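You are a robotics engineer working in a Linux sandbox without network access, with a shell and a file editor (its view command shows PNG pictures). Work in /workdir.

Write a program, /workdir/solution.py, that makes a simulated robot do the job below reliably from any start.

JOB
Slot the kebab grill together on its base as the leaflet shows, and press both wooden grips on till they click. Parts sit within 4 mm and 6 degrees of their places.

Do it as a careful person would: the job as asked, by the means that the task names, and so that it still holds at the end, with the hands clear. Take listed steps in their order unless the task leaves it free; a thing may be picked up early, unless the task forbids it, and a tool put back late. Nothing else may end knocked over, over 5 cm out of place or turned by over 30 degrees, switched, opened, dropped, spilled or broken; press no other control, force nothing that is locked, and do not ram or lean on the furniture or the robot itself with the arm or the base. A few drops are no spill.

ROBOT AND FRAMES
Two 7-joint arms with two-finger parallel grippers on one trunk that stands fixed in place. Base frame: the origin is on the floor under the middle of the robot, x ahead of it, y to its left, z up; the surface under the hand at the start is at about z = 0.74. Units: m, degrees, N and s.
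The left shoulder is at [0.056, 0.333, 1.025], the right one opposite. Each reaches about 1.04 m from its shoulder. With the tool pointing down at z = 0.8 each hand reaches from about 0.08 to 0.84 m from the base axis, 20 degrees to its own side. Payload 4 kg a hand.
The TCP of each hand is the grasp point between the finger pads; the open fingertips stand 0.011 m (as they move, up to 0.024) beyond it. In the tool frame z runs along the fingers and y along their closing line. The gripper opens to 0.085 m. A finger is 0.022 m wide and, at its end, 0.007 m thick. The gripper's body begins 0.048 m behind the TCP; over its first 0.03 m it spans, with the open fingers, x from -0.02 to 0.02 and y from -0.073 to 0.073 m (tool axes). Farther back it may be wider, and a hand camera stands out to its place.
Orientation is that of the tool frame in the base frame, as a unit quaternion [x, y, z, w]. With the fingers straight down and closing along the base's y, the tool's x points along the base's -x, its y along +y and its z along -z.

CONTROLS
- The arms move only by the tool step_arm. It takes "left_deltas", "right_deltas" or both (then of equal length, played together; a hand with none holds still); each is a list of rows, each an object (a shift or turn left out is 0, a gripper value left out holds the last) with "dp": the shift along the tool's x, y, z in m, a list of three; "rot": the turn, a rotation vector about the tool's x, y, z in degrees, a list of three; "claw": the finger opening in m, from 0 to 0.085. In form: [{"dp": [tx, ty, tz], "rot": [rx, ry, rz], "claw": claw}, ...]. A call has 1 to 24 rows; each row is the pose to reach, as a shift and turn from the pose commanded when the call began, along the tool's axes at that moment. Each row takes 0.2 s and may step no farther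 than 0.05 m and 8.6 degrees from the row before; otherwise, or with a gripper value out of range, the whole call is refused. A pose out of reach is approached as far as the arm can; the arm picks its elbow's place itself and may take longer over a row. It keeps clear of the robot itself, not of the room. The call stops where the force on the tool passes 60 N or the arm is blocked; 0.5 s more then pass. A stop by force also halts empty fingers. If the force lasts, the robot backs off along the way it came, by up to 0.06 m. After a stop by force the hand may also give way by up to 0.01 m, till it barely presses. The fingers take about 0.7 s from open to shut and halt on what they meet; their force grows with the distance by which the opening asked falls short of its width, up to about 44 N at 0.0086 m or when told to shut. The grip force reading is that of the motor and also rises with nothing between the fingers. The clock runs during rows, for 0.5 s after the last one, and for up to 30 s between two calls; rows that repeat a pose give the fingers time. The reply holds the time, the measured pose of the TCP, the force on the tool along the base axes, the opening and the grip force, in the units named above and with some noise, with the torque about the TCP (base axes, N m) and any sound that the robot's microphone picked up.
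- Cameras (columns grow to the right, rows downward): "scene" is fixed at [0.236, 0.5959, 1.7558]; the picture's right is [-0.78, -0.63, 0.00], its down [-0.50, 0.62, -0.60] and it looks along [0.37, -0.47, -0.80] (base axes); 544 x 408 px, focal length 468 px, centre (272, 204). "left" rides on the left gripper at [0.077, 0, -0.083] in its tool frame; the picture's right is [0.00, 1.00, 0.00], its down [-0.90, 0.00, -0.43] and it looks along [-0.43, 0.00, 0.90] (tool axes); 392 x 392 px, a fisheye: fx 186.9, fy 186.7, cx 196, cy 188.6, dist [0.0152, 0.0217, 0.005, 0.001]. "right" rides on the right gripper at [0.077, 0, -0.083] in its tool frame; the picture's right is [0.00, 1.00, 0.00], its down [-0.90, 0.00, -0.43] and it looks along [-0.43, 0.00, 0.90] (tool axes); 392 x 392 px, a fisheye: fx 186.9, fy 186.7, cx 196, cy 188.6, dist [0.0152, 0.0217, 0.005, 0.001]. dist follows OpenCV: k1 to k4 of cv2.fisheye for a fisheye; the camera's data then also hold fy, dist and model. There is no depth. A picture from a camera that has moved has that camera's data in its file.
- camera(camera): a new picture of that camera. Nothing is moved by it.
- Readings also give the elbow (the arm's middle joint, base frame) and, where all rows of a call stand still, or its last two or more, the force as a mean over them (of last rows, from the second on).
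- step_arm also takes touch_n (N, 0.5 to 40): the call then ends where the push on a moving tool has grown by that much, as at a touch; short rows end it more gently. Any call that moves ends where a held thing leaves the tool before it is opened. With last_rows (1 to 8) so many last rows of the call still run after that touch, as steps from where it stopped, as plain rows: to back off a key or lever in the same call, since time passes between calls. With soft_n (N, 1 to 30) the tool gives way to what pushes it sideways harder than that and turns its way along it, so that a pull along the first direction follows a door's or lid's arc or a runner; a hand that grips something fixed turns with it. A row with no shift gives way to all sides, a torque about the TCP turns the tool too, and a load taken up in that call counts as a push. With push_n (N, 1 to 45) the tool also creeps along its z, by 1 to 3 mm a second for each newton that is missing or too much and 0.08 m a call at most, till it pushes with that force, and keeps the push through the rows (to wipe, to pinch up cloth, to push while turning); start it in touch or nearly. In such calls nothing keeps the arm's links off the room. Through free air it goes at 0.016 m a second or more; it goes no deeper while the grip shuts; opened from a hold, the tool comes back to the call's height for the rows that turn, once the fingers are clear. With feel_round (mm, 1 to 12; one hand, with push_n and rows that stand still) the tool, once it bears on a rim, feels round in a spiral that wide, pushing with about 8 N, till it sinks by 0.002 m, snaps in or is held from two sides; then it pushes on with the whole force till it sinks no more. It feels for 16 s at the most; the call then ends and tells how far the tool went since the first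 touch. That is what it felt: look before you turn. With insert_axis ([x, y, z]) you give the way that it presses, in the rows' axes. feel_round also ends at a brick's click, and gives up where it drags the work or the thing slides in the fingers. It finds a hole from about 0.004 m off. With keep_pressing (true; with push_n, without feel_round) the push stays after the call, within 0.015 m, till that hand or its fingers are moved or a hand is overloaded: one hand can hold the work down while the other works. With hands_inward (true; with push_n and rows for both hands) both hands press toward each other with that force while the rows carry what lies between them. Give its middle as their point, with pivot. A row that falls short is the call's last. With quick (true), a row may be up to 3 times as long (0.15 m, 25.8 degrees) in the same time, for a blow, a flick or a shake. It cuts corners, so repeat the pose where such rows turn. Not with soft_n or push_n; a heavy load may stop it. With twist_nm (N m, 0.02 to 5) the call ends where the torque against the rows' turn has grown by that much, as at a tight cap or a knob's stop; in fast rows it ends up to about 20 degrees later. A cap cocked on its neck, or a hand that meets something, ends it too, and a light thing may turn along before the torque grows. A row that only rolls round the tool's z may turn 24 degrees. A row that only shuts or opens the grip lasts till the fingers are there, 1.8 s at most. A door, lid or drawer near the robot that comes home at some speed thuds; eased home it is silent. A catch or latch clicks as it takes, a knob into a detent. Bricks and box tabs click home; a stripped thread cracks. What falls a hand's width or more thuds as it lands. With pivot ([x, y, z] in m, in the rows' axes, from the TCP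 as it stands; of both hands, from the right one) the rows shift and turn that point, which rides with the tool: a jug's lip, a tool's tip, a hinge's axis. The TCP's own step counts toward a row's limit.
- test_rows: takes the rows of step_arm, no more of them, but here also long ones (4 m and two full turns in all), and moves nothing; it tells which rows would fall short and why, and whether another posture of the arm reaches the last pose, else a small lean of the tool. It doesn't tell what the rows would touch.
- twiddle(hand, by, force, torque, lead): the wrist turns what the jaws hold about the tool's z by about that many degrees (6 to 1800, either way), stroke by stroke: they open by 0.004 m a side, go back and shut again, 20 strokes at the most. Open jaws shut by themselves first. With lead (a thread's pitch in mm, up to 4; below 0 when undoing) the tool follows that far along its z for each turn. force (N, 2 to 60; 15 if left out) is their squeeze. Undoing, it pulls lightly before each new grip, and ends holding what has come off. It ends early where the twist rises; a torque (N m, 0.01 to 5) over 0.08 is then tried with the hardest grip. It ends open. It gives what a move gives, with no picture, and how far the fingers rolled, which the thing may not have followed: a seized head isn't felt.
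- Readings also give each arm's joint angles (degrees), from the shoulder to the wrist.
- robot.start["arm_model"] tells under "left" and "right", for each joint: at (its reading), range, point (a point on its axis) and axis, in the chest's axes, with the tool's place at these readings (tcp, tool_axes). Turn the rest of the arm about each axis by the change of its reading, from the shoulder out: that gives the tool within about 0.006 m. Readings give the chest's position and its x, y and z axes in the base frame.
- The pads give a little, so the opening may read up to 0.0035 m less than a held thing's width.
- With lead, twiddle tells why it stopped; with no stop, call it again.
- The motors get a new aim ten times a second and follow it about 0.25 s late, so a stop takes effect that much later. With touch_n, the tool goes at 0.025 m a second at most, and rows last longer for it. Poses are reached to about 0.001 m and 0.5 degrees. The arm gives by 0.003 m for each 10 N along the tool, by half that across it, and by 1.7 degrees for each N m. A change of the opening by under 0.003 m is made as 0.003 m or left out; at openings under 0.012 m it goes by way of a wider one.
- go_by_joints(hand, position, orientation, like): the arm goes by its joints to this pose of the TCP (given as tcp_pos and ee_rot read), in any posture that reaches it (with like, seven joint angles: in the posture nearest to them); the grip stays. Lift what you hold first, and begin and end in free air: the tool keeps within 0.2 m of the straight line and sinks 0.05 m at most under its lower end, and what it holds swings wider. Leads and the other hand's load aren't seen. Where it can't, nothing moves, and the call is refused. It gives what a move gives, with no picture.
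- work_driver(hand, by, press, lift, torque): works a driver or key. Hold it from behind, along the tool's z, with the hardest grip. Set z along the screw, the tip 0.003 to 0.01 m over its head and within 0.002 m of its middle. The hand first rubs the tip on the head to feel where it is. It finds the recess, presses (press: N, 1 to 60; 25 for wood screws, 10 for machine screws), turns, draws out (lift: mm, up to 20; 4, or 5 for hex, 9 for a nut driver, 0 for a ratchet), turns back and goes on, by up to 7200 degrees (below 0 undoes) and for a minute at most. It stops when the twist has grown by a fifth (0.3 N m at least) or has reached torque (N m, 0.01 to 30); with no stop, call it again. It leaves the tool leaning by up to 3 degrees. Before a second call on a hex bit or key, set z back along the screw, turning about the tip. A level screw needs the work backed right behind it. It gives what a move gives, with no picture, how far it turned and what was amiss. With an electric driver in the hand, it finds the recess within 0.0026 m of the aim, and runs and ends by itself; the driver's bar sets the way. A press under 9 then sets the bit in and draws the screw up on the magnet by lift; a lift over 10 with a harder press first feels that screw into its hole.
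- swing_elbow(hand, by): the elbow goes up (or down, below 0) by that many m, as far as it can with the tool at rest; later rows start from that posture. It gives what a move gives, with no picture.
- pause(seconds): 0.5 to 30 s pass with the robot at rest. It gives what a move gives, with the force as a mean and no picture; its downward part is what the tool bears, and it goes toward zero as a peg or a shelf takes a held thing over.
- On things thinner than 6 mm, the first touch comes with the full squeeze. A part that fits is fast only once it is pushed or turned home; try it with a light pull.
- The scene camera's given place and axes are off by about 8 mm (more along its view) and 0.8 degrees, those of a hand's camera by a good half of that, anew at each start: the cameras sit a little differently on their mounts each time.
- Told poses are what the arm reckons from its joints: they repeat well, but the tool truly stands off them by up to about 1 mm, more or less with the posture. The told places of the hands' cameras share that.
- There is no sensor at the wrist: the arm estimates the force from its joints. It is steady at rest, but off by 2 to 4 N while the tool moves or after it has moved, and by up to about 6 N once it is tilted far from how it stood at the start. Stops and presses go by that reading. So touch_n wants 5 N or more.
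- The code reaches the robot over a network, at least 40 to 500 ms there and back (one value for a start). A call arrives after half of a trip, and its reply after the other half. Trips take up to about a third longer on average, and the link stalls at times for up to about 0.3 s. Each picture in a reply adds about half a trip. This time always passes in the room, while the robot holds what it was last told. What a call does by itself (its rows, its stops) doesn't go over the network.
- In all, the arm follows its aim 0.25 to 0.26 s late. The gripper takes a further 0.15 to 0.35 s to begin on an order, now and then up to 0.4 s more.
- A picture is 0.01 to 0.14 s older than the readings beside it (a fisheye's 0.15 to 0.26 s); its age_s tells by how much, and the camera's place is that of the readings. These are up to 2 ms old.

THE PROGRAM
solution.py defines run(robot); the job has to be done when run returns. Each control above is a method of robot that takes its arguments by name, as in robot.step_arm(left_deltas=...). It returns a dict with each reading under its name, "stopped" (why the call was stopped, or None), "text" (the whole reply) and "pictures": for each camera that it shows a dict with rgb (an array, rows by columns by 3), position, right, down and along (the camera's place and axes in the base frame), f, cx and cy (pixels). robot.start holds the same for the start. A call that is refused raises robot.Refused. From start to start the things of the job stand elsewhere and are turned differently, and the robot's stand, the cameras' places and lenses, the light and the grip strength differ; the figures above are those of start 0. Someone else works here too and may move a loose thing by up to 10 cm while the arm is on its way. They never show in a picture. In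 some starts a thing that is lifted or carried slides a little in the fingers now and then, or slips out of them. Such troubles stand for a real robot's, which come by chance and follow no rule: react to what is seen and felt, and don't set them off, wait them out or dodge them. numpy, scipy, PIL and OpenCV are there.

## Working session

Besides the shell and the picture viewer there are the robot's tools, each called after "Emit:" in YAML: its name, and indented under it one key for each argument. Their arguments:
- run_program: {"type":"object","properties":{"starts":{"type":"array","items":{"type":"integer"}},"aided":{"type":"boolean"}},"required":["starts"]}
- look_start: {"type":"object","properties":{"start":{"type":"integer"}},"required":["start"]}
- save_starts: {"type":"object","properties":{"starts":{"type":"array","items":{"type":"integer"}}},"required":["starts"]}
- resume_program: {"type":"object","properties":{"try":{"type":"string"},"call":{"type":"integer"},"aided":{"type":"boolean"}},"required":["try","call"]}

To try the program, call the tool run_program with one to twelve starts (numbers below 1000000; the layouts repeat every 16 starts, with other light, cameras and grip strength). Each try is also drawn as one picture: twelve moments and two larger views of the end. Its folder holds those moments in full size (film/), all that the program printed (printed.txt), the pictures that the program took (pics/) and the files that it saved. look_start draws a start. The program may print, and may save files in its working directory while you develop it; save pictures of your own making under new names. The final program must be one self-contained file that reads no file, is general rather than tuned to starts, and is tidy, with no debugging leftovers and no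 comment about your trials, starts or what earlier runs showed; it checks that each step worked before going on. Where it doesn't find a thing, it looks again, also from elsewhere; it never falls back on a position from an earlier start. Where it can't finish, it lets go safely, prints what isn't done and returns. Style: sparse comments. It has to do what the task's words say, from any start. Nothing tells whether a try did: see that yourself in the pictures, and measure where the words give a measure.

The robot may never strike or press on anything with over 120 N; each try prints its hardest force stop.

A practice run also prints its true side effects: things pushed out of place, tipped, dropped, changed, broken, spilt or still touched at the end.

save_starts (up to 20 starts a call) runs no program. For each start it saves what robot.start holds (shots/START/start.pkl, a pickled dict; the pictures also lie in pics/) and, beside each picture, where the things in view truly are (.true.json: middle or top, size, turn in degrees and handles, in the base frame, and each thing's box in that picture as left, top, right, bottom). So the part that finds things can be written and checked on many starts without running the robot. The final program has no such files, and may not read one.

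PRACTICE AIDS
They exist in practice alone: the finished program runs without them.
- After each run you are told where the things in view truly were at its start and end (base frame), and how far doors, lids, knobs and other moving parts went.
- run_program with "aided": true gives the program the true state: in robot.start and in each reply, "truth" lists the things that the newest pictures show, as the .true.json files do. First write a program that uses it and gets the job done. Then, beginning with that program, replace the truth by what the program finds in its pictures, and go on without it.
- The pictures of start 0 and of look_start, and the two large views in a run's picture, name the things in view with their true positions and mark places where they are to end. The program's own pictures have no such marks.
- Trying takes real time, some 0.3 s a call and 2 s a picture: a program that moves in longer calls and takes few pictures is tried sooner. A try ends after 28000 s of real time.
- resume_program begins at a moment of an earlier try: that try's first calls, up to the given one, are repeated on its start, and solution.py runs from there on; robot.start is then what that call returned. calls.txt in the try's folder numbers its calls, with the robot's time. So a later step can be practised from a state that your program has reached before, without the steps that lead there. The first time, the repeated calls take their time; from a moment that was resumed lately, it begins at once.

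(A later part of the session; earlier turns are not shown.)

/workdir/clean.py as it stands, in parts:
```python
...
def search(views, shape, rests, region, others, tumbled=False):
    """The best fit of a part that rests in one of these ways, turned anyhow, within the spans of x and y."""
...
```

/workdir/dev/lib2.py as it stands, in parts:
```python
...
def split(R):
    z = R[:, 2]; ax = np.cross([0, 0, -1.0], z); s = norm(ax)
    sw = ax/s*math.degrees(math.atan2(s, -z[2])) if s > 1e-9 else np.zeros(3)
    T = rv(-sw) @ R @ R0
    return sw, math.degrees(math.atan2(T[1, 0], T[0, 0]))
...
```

```bash
cd /workdir; grep -E "VERDICT" runs/019_*/log.txt | cut -c1-260; grep -E "SETBACK" runs/019_*/log.txt | cut -c1-120; echo; grep -n -B14 -A3 "left the tool" runs/019_start20/log.txt | cut -c1-330; grep -n -B8 -A3 "left the tool" runs/019_start10/log.txt | cut -c1-330
```

```text
runs/019_start10/log.txt: 925.6  VERDICT BAD 8 worst 393.5 end [0 0 0] end [ 102 -174  -66] t75 side[318  16 -40] side[319 -48 -40] char[-355   76  -55] wire[-357 -103 -129] wood[ -66  151 -149] t90 wood[ -22 -174 -149] t90
runs/019_start16/log.txt:1722.0  VERDICT OK 8 worst 2.2 end [0 0 0] end [-1  1  0] side[-1 -1  0] side[0 1 0] char[-2 -1  0] wire[ 0 -1 -1] wood[-1  1  0] wood[0 0 0]
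runs/019_start17/log.txt:1122.9  VERDICT OK 8 worst 1.6 end [ 0 -1  0] end [0 0 0] side[0 1 0] side[ 0 -1  0] char[1 1 0] wire[-1  1 -1] wood[ 0 -1  0] wood[0 0 0]
runs/019_start19/log.txt:1157.4  VERDICT OK 8 worst 2.0 end [ 0 -1  0] end [0 0 0] side[0 1 0] side[ 0 -1  0] char[-2  0  0] wire[-1  0 -1] wood[-1  0  0] wood[ 0 -1  0]
runs/019_start20/log.txt: 864.5  VERDICT BAD 8 worst 474.3 end [ -38 -151  -65] t85 end [0 0 0] side[ 134 -187  -40] side[  70 -191  -40] char[ 63 467 -55] wire[-149  277 -129] wood[  73 -157 -149] t90 wood[-106  280 -149] t90
runs/019_start21/log.txt:1118.6  VERDICT OK 8 worst 3.3 end [ 1 -1  0] end [ 1 -1  0] side[1 0 0] side[ 0 -2  0] char[ 1 -1  0] wire[ 1 -3 -1] wood[ 1 -1  0] wood[ 1 -1  0]
runs/019_start22/log.txt:2434.9  VERDICT BAD 8 worst 162.7 end [ 0 -1  0] end [ 0 -1  0] side[-1 -2  0] side[0 0 0] char[0 0 0] wire[-1  0 -1] wood[  85  -66 -122] t90 wood[-1 -1  0]
runs/019_start23/log.txt:1136.7  VERDICT OK 8 worst 2.2 end [1 0 0] end [1 1 0] side[0 1 0] side[1 0 0] char[-1  0  0] wire[ 2  0 -1] wood[1 1 0] wood[1 0 0]
runs/019_start24/log.txt:1117.8  VERDICT OK 8 worst 2.9 end [0 0 0] end [ 0 -2  0] side[1 0 0] side[-1 -1  0] char[-1 -2  0] wire[ 2 -2 -1] wood[ 0 -2  0] wood[0 0 0]
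runs/019_start27/log.txt:1203.1  VERDICT OK 8 worst 1.3 end [0 1 0] end [ 1 -1  0] side[ 0 -1  0] side[1 1 0] char[ 0 -1  0] wire[ 0  0 -1] wood[0 1 0] wood[ 1 -1  0]
runs/019_start29/log.txt:1136.8  VERDICT OK 8 worst 1.6 end [0 0 0] end [0 1 0] side[0 1 0] side[1 0 0] char[1 0 0] wire[-1  1 -1] wood[1 1 0] wood[0 0 0]
runs/019_start30/log.txt:1100.1  VERDICT OK 8 worst 2.0 end [1 1 0] end [ 0 -1  0] side[0 1 0] side[ 1 -1  0] char[0 2 0] wire[-1  1 -1] wood[ 0 -1  0] wood[1 1 0]
runs/019_start10/log.txt: 174.7  SETBACK Trouble('the part slipped out of the fingers') [('grill base', [0.529, 0.021, 0
runs/019_start10/log.txt: 366.1  SETBACK Trouble('the end plate is out of reach') [('grill base', [0.529, 0.021, 0.758],
runs/019_start10/log.txt: 465.7  SETBACK Trouble('the end plate is not to be seen') [('grill base', [0.529, 0.021, 0.758
runs/019_start10/log.txt: 573.2  SETBACK Trouble('the end plate is not to be seen') [('grill base', [0.529, 0.021, 0.758
runs/019_start10/log.txt: 677.8  SETBACK Trouble('the end plate is not to be seen') [('grill base', [0.529, 0.021, 0.758
runs/019_start10/log.txt: 819.9  SETBACK Trouble('the end plate is not where it was') [('grill base', [0.529, 0.021, 0.7
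runs/019_start10/log.txt: 925.6  SETBACK Trouble('the end plate is out of reach') [('grill base', [0.529, 0.021, 0.758],
runs/019_start16/log.txt: 823.5  SETBACK Trouble('the part slipped out of the fingers') [('grill base', [0.616, 0.027, 0
runs/019_start16/log.txt:1236.7  SETBACK Trouble('the part slipped out of the fingers') [('grill base', [0.616, 0.027, 0
runs/019_start16/log.txt:1475.4  SETBACK Trouble('the part slipped out of the fingers') [('grill base', [0.616, 0.027, 0
runs/019_start20/log.txt: 251.8  SETBACK Trouble('the part slipped out of the fingers') [('grill base', [0.525, 0.031, 0
runs/019_start20/log.txt: 358.9  SETBACK Trouble('the end plate is out of reach') [('grill base', [0.525, 0.031, 0.758],
runs/019_start20/log.txt: 476.0  SETBACK Trouble('the end plate is out of reach') [('grill base', [0.525, 0.031, 0.758],
runs/019_start20/log.txt: 588.8  SETBACK Trouble('the end plate is out of reach') [('grill base', [0.525, 0.031, 0.758],
runs/019_start20/log.txt: 704.4  SETBACK Trouble('the end plate is out of reach') [('grill base', [0.525, 0.031, 0.758],
runs/019_start20/log.txt: 856.3  SETBACK Trouble('the end plate is not where it was') [('grill base', [0.525, 0.031, 0.7
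runs/019_start21/log.txt: 604.0  SETBACK Trouble('the part slipped out of the fingers') [('grill base', [0.58, 0.068, 0.
runs/019_start22/log.txt: 405.6  SETBACK Trouble('the part slipped out of the fingers') [('grill base', [0.627, 0.114, 0
runs/019_start22/log.txt:1472.3  SETBACK Trouble('the part slipped out of the fingers') [('grill base', [0.627, 0.114, 0
runs/019_start22/log.txt:1823.3  SETBACK Trouble('the wooden grip is not to be seen') [('grill base', [0.627, 0.114, 0.7
runs/019_start22/log.txt:1949.2  SETBACK Trouble('no grip is in reach') [('grill base', [0.627, 0.114, 0.758], -90.0, 0)
runs/019_start22/log.txt:2079.8  SETBACK Trouble('the wooden grip is not to be seen') [('grill base', [0.627, 0.114, 0.7
runs/019_start22/log.txt:2202.6  SETBACK Trouble('no grip is in reach') [('grill base', [0.627, 0.114, 0.758], -90.0, 0)
runs/019_start22/log.txt:2316.9  SETBACK Trouble('no grip is in reach') [('grill base', [0.627, 0.114, 0.758], -90.0, 0)
runs/019_start22/log.txt:2434.9  SETBACK Trouble('no grip is in reach') [('grill base', [0.627, 0.114, 0.758], -90.0, 0)

14- 154.7    track [9] end [0.597 0.289 0.827] y90 end  0.70/82 err [ 0.6 -0.7  0.2] t0/0
15- 154.7    track [8, 9] end [0.597 0.29  0.827] y90 end  0.81/191 err [1.1 0.2 0.2] t0/0
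16- 162.5   <take left end [0.597 0.29  0.827] y90 w3  lean0 c0.0 gap 0.0027 force 25.1 span 0.566 [  5.  39.   2.  80.  -1.  60. -93.]
17- 174.3   <vantage P[ 0.21  -0.002  0.97 ] y90 cpu 0
18- 189.8    track [10, 11] base[0.526 0.03  0.758] y-3 base 0.98/224 err [ 1.3 -0.5  0. ] t0/0 play
19- 189.8   gauge #10 off [  2.2   1.2 -40.6] [ 0.22 -0.21  0.12] slid [-0.2 -0.2  2.5] [-0.1  0.4 -0. ] end  0.89/76 base 0.98/222 err [ 0.8 -0.1  1.7] t0/0
20- 208.8   steps True 174.6:-5.7 172.0:-5.7 170.1:-5.5 167.9:-5.5 166.2:-4.5 163.7:-5.9 161.9:-5.3 159.9:-5.2 157.4:-5.5 155.9:-5.9 151.1:-6.5 148.7:-6.0 147.0:-5.4 146.0:-3.8 seat 144.6 F [-0.5  0.3 -3.8]
21- 208.8   track [12, 13] base[0.526 0.031 0.759] y-3 base 0.93/261 err [ 0.9 -0.2  0.6] t0/0 play
22- 215.6   track [14, 15] base[0.526 0.031 0.759] y-3 base 0.98/239 end  0.65/107 err [1.5 0.  0.6] t0/0 play [-0.1  0.2  0.  -0.2  0.  -0.1]
23- 224.2  >install left end [0.533 0.291 0.827] y90 w3  lean1 c0.0 P[0.115 0.    0.012] y90
24- 232.6    track [16] end [0.534 0.29  0.827] y90 end  0.86/101 err [ 1.7 -0.3  0.1] t0/0
25- 236.7    track [17] end [0.533 0.289 0.827] y90 end  0.78/94 err [ 1.3 -0.7  0.1] t0/1
26- 236.7    track [16, 17] end [0.533 0.289 0.827] y90 end  0.85/192 err [ 1.4 -0.7  0.3] t0/0
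27- 247.3   <take left end [0.533 0.289 0.827] y90 w3  lean0 c0.0 gap 0.0027 force 24.7 span 0.504 [ 4. 32. -0. 95.  0. 53. 85.]
28: 251.8     * left [0.5875 0.1558 1.0638] F [-0.9  0.2 -0.7] gap 0.0 ['heard: thud', 'stopped in row 12 (left hand): the held thing left the tool; the commanded pose is now the measured one'] [18. 35. -1. 54.  1. 91. 73.]
29- 251.8   TROUBLE in install the part slipped out of the fingers
30- 251.8  SETBACK Trouble('the part slipped out of the fingers') [('grill base', [0.525, 0.031, 0.758], 177.0, 0), (' end plate', [0.686, 0.174, 0.762], -135.0, 88), (' end plate', [0.41, 0.037, 0.827], 177.0, 0), ('side plate', [0.404, 0.29, 0.792], -90.0, 0), ('side plate', [0.468, 0.29, 0.792], -90.0, 0), ('coal plate', [0.4
31- 251.8  >let_go
9- 115.6     char[ 0.446 -0.332  0.761] y93 0.99 err [-0.8  1.   0.3] t0/0
10- 115.6     wood[0.706 0.112 0.751] y141 0.98 err [1.3 1.5 0.2] t90/90
11- 115.6     wood[0.378 0.074 0.751] y45 0.95 err [-0.5  0.8  0. ] t90/90
12- 115.6  >install left end [0.647 0.342 0.827] y90 w3  lean0 c0.0 P[-0.115  0.     0.012] y90
13- 155.4    track [8] end [0.647 0.341 0.827] y90 end  0.86/114 err [1.1 0.9 0.3] t0/0
14- 161.0    track [9] end [0.647 0.34  0.827] y90 end  0.82/99 err [0.6 0.2 0.4] t0/0
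15- 161.0    track [8, 9] end [0.647 0.341 0.828] y90 end  0.85/210 err [0.7 0.7 0.6] t0/0
16- 170.6   <take left end [0.647 0.341 0.828] y90 w3  lean0 c0.0 gap 0.0028 force 28.1 span 0.610 [ -0.  45.   2.  69.  -1.  66. -88.]
17: 174.7     * left [0.6181 0.2382 1.0636] F [-0.3  0.9  1. ] gap 0.0 ['heard: thud', 'stopped in row 10 (left hand): the held thing left the tool; the commanded pose is now the measured one'] [  9.  36.  -1.  52.   1.  92. -78.]
18- 174.7   TROUBLE in install the part slipped out of the fingers
19- 174.7  SETBACK Trouble('the part slipped out of the fingers') [('grill base', [0.529, 0.021, 0.758], 89.0, 0), (' end plate', [0.579, 0.342, 0.827], 0.0, 2), (' end plate', [0.707, 0.235, 0.761], -24.0, 75), ('side plate', [0.454, 0.34, 0.792], -90.0, 0), ('side plate', [0.518, 0.34, 0.792], -90.0, 0), ('coal plate', [0.447,
20- 174.7  >let_go
```

View /workdir/runs/019_start20/film.png

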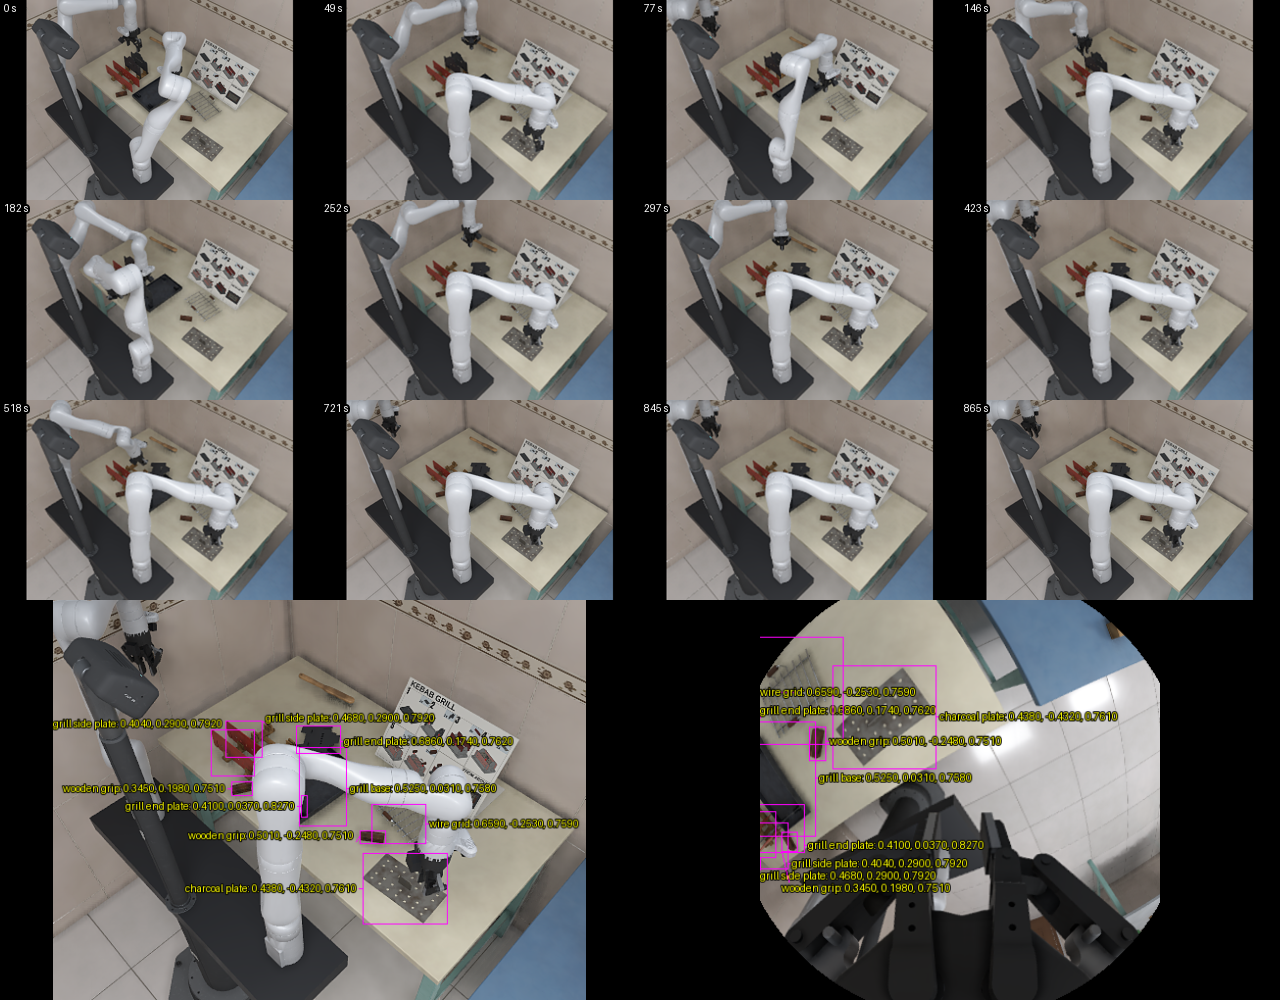

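```bash
cd /workdir && cat dev/mont.py; python3 dev/mont.py runs/019_start20/shots.pkl "[18,19,20,21,26,27,28,29]" 4 1.0 0.8; cp v/m.png v/m20.png; python3 dev/mont.py runs/019_start10/shots.pkl "[10,11,12,13,18,19,20,21]" 4 1.0 0.8; sed -n 31,60p runs/019_start20/log.txt | cut -c1-200; grep -E "SETBACK" runs/019_start22/log.txt | sed -e 's/.*SETBACK//' | cut -c1-60,400-900 | head -4
```

```text
import sys, cv2, numpy as np, pickle
def montage(ims, cols, scale=1.0):
    h = max(i.shape[0] for i in ims); w = max(i.shape[1] for i in ims)
    ims = [cv2.copyMakeBorder(i, 0, h-i.shape[0], 0, w-i.shape[1], cv2.BORDER_CONSTANT) for i in ims]
    while len(ims) % cols: ims.append(np.zeros_like(ims[0]))
    m = np.vstack([np.hstack(ims[i:i+cols]) for i in range(0, len(ims), cols)])
    return cv2.resize(m, None, fx=scale, fy=scale, interpolation=cv2.INTER_CUBIC) if scale != 1 else m
if __name__ == '__main__':
    S = pickle.load(open(sys.argv[1], 'rb'))
    idx = eval(sys.argv[2]); cols = int(sys.argv[3]); sc = float(sys.argv[4])
    g = float(sys.argv[5]) if len(sys.argv) > 5 else 1
    ims = [(255*(S[i]['rgb'][:, :, ::-1]/255.)**g).astype(np.uint8) for i in idx]
    cv2.imwrite('/workdir/v/m.png', montage(ims, cols, sc))
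 251.8  >let_go
 358.9  tour 18
 358.9  >review  
 358.9   track [18, 19, 20] base[0.525 0.032 0.758] y-3 base 0.98/618 end  0.70/243 err [ 0.2  1.1 -0.3] t0/0 play [-0.7  0.4 -0.  -0.1 -0.   0. ]
 358.9   track [18, 19, 20] side[0.404 0.291 0.792] y90 side 0.82/455 err [0.4 0.6 0.3] t0/1
 358.9   track [18, 19, 20] side[0.469 0.291 0.792] y90 side 0.83/493 err [0.9 1.  0.2] t0/0
 358.9   track [18, 19, 20] wire[ 0.659 -0.252  0.759] y169 wire 0.76/436 err [ 0.1  1.3 -0.2] t0/0
 358.9   track [18, 19, 20] char[ 0.437 -0.431  0.761] y93 char 0.99/338 err [-0.9  1.2  0.4] t0/0
 358.9   track [18, 19, 20] wood[ 0.501 -0.247  0.751] y125 wood 0.97/143 err [0.1 0.6 0.3] t90/90
 358.9   track [18, 19, 20] wood[0.345 0.199 0.751] y152 wood 0.95/97 err [-0.1  1.3  0.4] t90/90
 358.9    find end plate None
 358.9   fallen end plate ('end [0.686 0.175 0.763] y36', '0.82', True, 'err [0.1 0.6 1.5] t85/84')
 358.9     base[0.525 0.032 0.758] y-3 0.98 err [ 0.2  1.1 -0.3] t0/0
 358.9     end [0.41  0.038 0.827] y87 0.70 err [-0.1  0.5 -0.3] t0/0
 358.9     side[0.404 0.291 0.792] y90 0.82 err [0.4 0.6 0.3] t0/1
 358.9     side[0.469 0.291 0.792] y90 0.83 err [0.9 1.  0.2] t0/0
 358.9     wire[ 0.659 -0.252  0.759] y169 0.76 err [ 0.1  1.3 -0.2] t0/0
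 358.9     char[ 0.437 -0.431  0.761] y93 0.99 err [-0.9  1.2  0.4] t0/0
 358.9     wood[ 0.501 -0.247  0.751] y125 0.97 err [0.1 0.6 0.3] t90/90
 358.9     wood[0.345 0.199 0.751] y152 0.95 err [-0.1  1.3  0.4] t90/90
 358.9     end [0.686 0.175 0.763] y36 0.82 err [0.1 0.6 1.5] t85/84
 358.9  SETBACK Trouble('the end plate is out of reach') [('grill base', [0.525, 0.031, 0.758], 177.0, 0), (' end plate', [0.686, 0.174, 0.762], -113.0, 85), (' end plate', [0.41, 0.037, 0.827], 177.0
 358.9  >let_go
 476.0  tour 26
 476.0  >review  
 476.0   track [26, 27, 28] base[0.525 0.032 0.758] y-3 base 0.94/560 end  0.70/196 err [-0.2  1.4 -0.1] t0/0 play [-0.8  0.1  0.1 -0.1 -0.   0.1]
 476.0   track [26, 27, 28] side[0.404 0.291 0.792] y90 side 0.75/367 err [0.1 1.3 0.3] t0/1
 476.0   track [26, 27, 28] side[0.468 0.291 0.792] y90 side 0.81/390 err [-0.1  1.4  0.4] t0/0
 476.0   track [26, 27, 28] wire[ 0.659 -0.251  0.759] y169 wire 0.73/551 err [ 0.1  1.7 -0.4] t0/1
 476.0   track [26, 27, 28] char[ 0.438 -0.43   0.762] y93 char 0.99/418 err [-0.4  1.5  0.5] t0/0
 Trouble('the part slipped out of the fingers') [('grill bas [0.475, 0.3, 0.751], 90.0, 90), ('ooden grip', [0.65, -0.1, 0.751], -180.0, 90)]
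 Trouble('the part slipped out of the fingers') [('grill basrip', [0.562, -0.091, 0.778], 116.0, 92), ('ooden grip', [0.65, -0.1, 0.751], -180.0, 90)]
 Trouble('the wooden grip is not to be seen') [('grill base'p', [0.561, -0.086, 0.778], 102.0, 90), ('ooden grip', [0.626, 0.0, 0.9], 90.0, 0)]
 Trouble('no grip is in reach') [('grill base', [0.627, 0.11.086, 0.778], 102.0, 90), ('ooden grip', [0.626, 0.0, 0.9], 90.0, 0)]
```

View /workdir/v/m20.png

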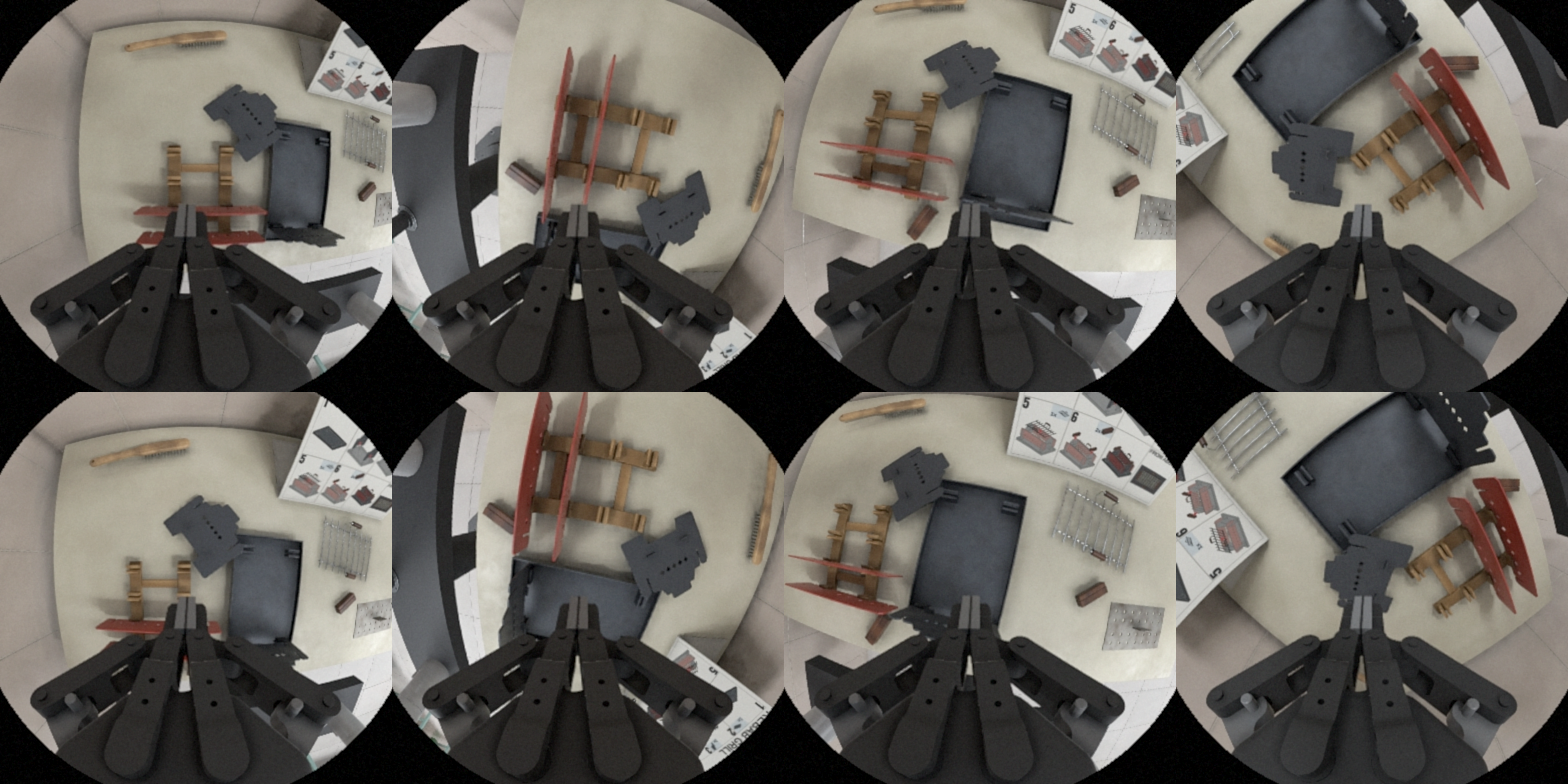

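View /workdir/v/m.png

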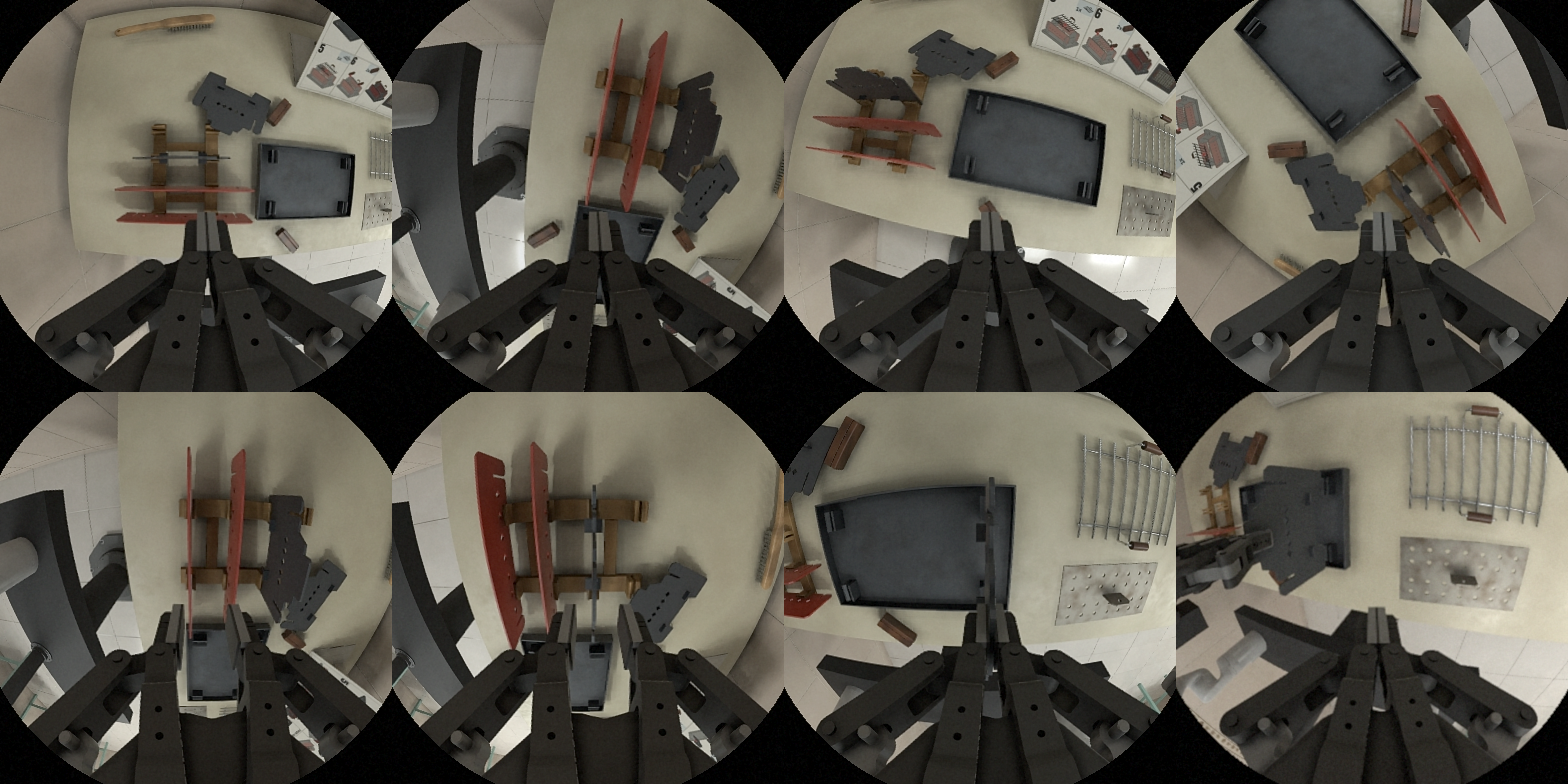

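```bash
cd /workdir && ls dev; python3 - <<'E'
import glob,re
for f in sorted(glob.glob('runs/01[0-9]_*/log.txt')):
    take=None
    for l in open(f):
        if '<take' in l and 'none' not in l: take=l
        if 'left the tool' in l and take:
            t0=float(take.split()[0]); t1=float(l.split()[0])
            print(f[5:16],re.sub(r'\s+',' ',take.split('<take')[1])[:42],'| dt %.1f'%(t1-t0),re.search(r'\[.*?\]',l).group(0))
E
sed -n '/1472.3/,$p' runs/019_start22/log.txt | grep -E "fallen|find" | cut -c1-200 | head; grep -n "left the tool" runs/019_start20/calls.txt | head; sed -n 100,104p runs/019_start20/calls.txt | cut -c1-200
```

```text
a1.py
a2.py
a3.py
a4.py
cam.py
e1.py
e2.py
e3.py
ed.py
fit0.py
g.sh
gcrop.py
gset.py
joints.py
l14.npy
lay.py
lib0.py
lib1.py
lib2.py
m1.py
m2.py
m3.py
m4.py
mont.py
ov.py
r14.npy
r14.pkl
reach.py
s1.py
slid.py
t1.py
t10.py
t11.py
t12.py
t13.py
t14.py
t15.py
t16.py
t17.py
t18.py
t19.py
t2.py
t20.py
t21.py
t22.py
t3.py
t4.py
t5.py
t6.py
t7.py
t8.py
t9.py
util.py
x1.py
z_log.py
016_start10  left side lean1 c0.4 gap 0.0028 force 27. | dt 3.8 [0.4837 0.2721 0.9957]
016_start11  left end lean0 c0.0 gap 0.0029 force 24.6 | dt 3.6 [0.6324 0.3393 1.0008]
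017_start16  right wood lean0 c0.0 gap 0.0263 force 26 | dt 3.3 [0.4923 0.0042 0.9268]
017_start20  left side lean2 c0.4 gap 0.0027 force 25. | dt 3.3 [0.4658 0.2915 0.9929]
017_start21  left end lean0 c0.0 gap 0.0029 force 30.2 | dt 4.4 [0.6388 0.3463 1.0637]
017_start22  left char lean10 c1.2 gap 0.0028 force 31 | dt 3.3 [ 0.5589 -0.1717  0.9027]
017_start25  right wire lean0 c1.3 gap 0.0561 force 42 | dt 27.1 [0.5886 0.0601 0.9177]
017_start28  left side lean1 c0.4 gap 0.0026 force 28. | dt 4.3 [0.4626 0.2653 0.9982]
018_start16  right char[ 0.553 -0.398 0.762] y73 w3 le | dt 3.0 [ 0.5521 -0.4003  0.8937]
018_start16  right wire[ 0.779 -0.254 0.759] y180 w13  | dt 7.7 [ 0.6099 -0.0576  1.0168]
018_start20  right wire[ 0.658 -0.252 0.76 ] y169 w13  | dt 8.4 [ 0.5274 -0.046   0.9447]
018_start20  right wire[ 0.612 -0.125 0.774] y99 w13 l | dt 336.0 [ 0.8423 -0.3404  0.8655]
018_start20  right wire[ 0.612 -0.125 0.774] y99 w13 l | dt 459.5 [ 0.8491 -0.3368  0.889 ]
018_start21  right wire[ 0.672 -0.372 0.759] y95 w13 l | dt 4.4 [ 0.6113 -0.1684  0.9692]
018_start22  left char[ 0.56 -0.173 0.761] y101 w3 lea | dt 3.5 [ 0.5593 -0.17    0.9002]
018_start22  left char[ 0.563 -0.174 0.761] y101 w3 le | dt 3.4 [ 0.563  -0.1718  0.8928]
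018_start25  right wood[ 0.5 -0.174 0.751] y-120 w76 P | dt 1.7 [ 0.5042 -0.1767  0.7853]
019_start10  left end [0.647 0.341 0.828] y90 w3 lean0 | dt 4.1 [0.6181 0.2382 1.0636]
019_start16  right wire[ 0.758 -0.255 0.759] y-0 w56 l | dt 1.9 [ 0.7398 -0.2546  0.7848]
019_start16  right wood[ 0.504 -0.113 0.751] y6 w26 P[ | dt 6.0 [ 0.5616 -0.1772  0.8436]
019_start16  right wood[ 0.599 -0.224 0.753] y60 w22 l | dt 4.4 [ 0.6606 -0.1122  0.97  ]
019_start20  left end [0.533 0.289 0.827] y90 w3 lean0 | dt 4.5 [0.5875 0.1558 1.0638]
019_start21  right wire[ 0.673 -0.372 0.759] y95 w56 l | dt 7.0 [0.5806 0.0686 0.9699]
019_start22  left end [0.748 0.44 0.827] y90 w3 lean20 | dt 4.3 [0.7376 0.401  1.0651]
019_start22  right wood[ 0.526 -0.175 0.753] y-120 w22 | dt 5.1 [ 0.589  -0.0645  0.9701]
1600.0    find wooden grip None
1600.0   fallen wooden grip None
1949.2    find wooden grip None
1949.2   fallen wooden grip ('wood[0.551 0.071 0.822] y90', '0.58', True, 'err [-74.7  71.2 -77.6] t0/120')
2079.8    find wooden grip None
2079.8   fallen wooden grip None
2202.6    find wooden grip None
2202.6   fallen wooden grip ('wood[0.552 0.125 0.786] y90', '0.61', True, 'err [ -74.2  124.9 -113.5] t0/90')
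2316.9    find wooden grip None
2316.9   fallen wooden grip ('wood[0.712 0.095 0.823] y83', '0.56', True, 'err [ 86.1  95.3 -77.2] t0/117')
100 202.6 s step_arm
101 203.6 s step_arm
102 204.6 s step_arm
103 205.8 s step_arm
104 206.8 s step_arm
```

```bash
cd /workdir && cat dev/ed.py; grep -n " 35[0-9]\.[0-9] s\| 25[01]\.[0-9] s" runs/019_start20/calls.txt; python3 - <<'E'
import pickle,numpy as np
S=pickle.load(open('runs/019_start20/shots.pkl','rb'))
for b in S[26]['bodies']: print(b[0],b[1].round(3),b[2].round(2).tolist() if b[0]=='end plate' else '')
print(S[26]['state'].keys())
E
python3 - <<'E'
import pickle,cv2,numpy as np
S=pickle.load(open('/workdir/runs/019_start10/shots.pkl','rb'))
a=S[19]['rgb'][70:260,150:270,::-1]; b=S[20]['rgb'][70:260,150:270,::-1]
m=np.hstack([cv2.resize((255*(i/255.)**0.6).astype(np.uint8),None,fx=4,fy=4,interpolation=cv2.INTER_CUBIC) for i in (a,b)])
cv2.imwrite('/workdir/v/m.png',m)
E
```

```text
def sub(p,*pairs):
    p='/workdir/'+p; s=open(p).read()
    for a,b in pairs:
        assert s.count(a)==1,(p,a,s.count(a))
        s=s.replace(a,b)
    open(p,'w').write(s)
def between(p,a,b,new):
    p='/workdir/'+p; s=open(p).read(); i=s.index(a); j=s.index(b,i) if b else len(s)
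    open(p,'w').write(s[:i]+new+s[j:])
139:139 251.8 s step_arm
140:140 251.9 s camera
199:199 350.1 s step_arm
200:200 351.1 s step_arm
201:201 351.2 s camera
202:202 352.3 s step_arm
203:203 357.9 s go_by_joints
204:204 358.9 s step_arm
base [0.525 0.032 0.739] 
end plate [0.41  0.037 0.752] [[0.05, -1.0, -0.0], [1.0, 0.05, 0.0], [-0.0, -0.0, 1.0]]
side plate [0.404 0.291 0.752] 
side plate [0.469 0.291 0.752] 
wire grid [ 0.659 -0.252  0.739] 
charcoal plate [ 0.437 -0.431  0.74 ] 
wooden grip [ 0.49  -0.255  0.751] 
wooden grip [0.339 0.188 0.751] 
end plate [0.641 0.234 0.756] [[0.8, 0.07, 0.6], [0.58, 0.17, -0.8], [-0.16, 0.98, 0.1]]
rack [0.501 0.291 0.74 ] 
dict_keys(['stopped', 'time', 'left_tcp_pos', 'left_ee_rot', 'left_ft_force', 'left_ft_torque', 'left_finger_gap', 'left_grip_force', 'left_joint angles', 'left_elbow', 'right_tcp_pos', 'right_ee_rot', 'right_ft_force', 'right_ft_torque', 'right_finger_gap', 'right_grip_force', 'right_joint angles', 'right_elbow', 'chest position', 'chest axes', 'left_mean force', 'right_mean force', "right joints allow a turn about the tool's z of", "left joints allow a turn about the tool's z of", 'heard', 'stopped in row 12 (left hand)'])
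```

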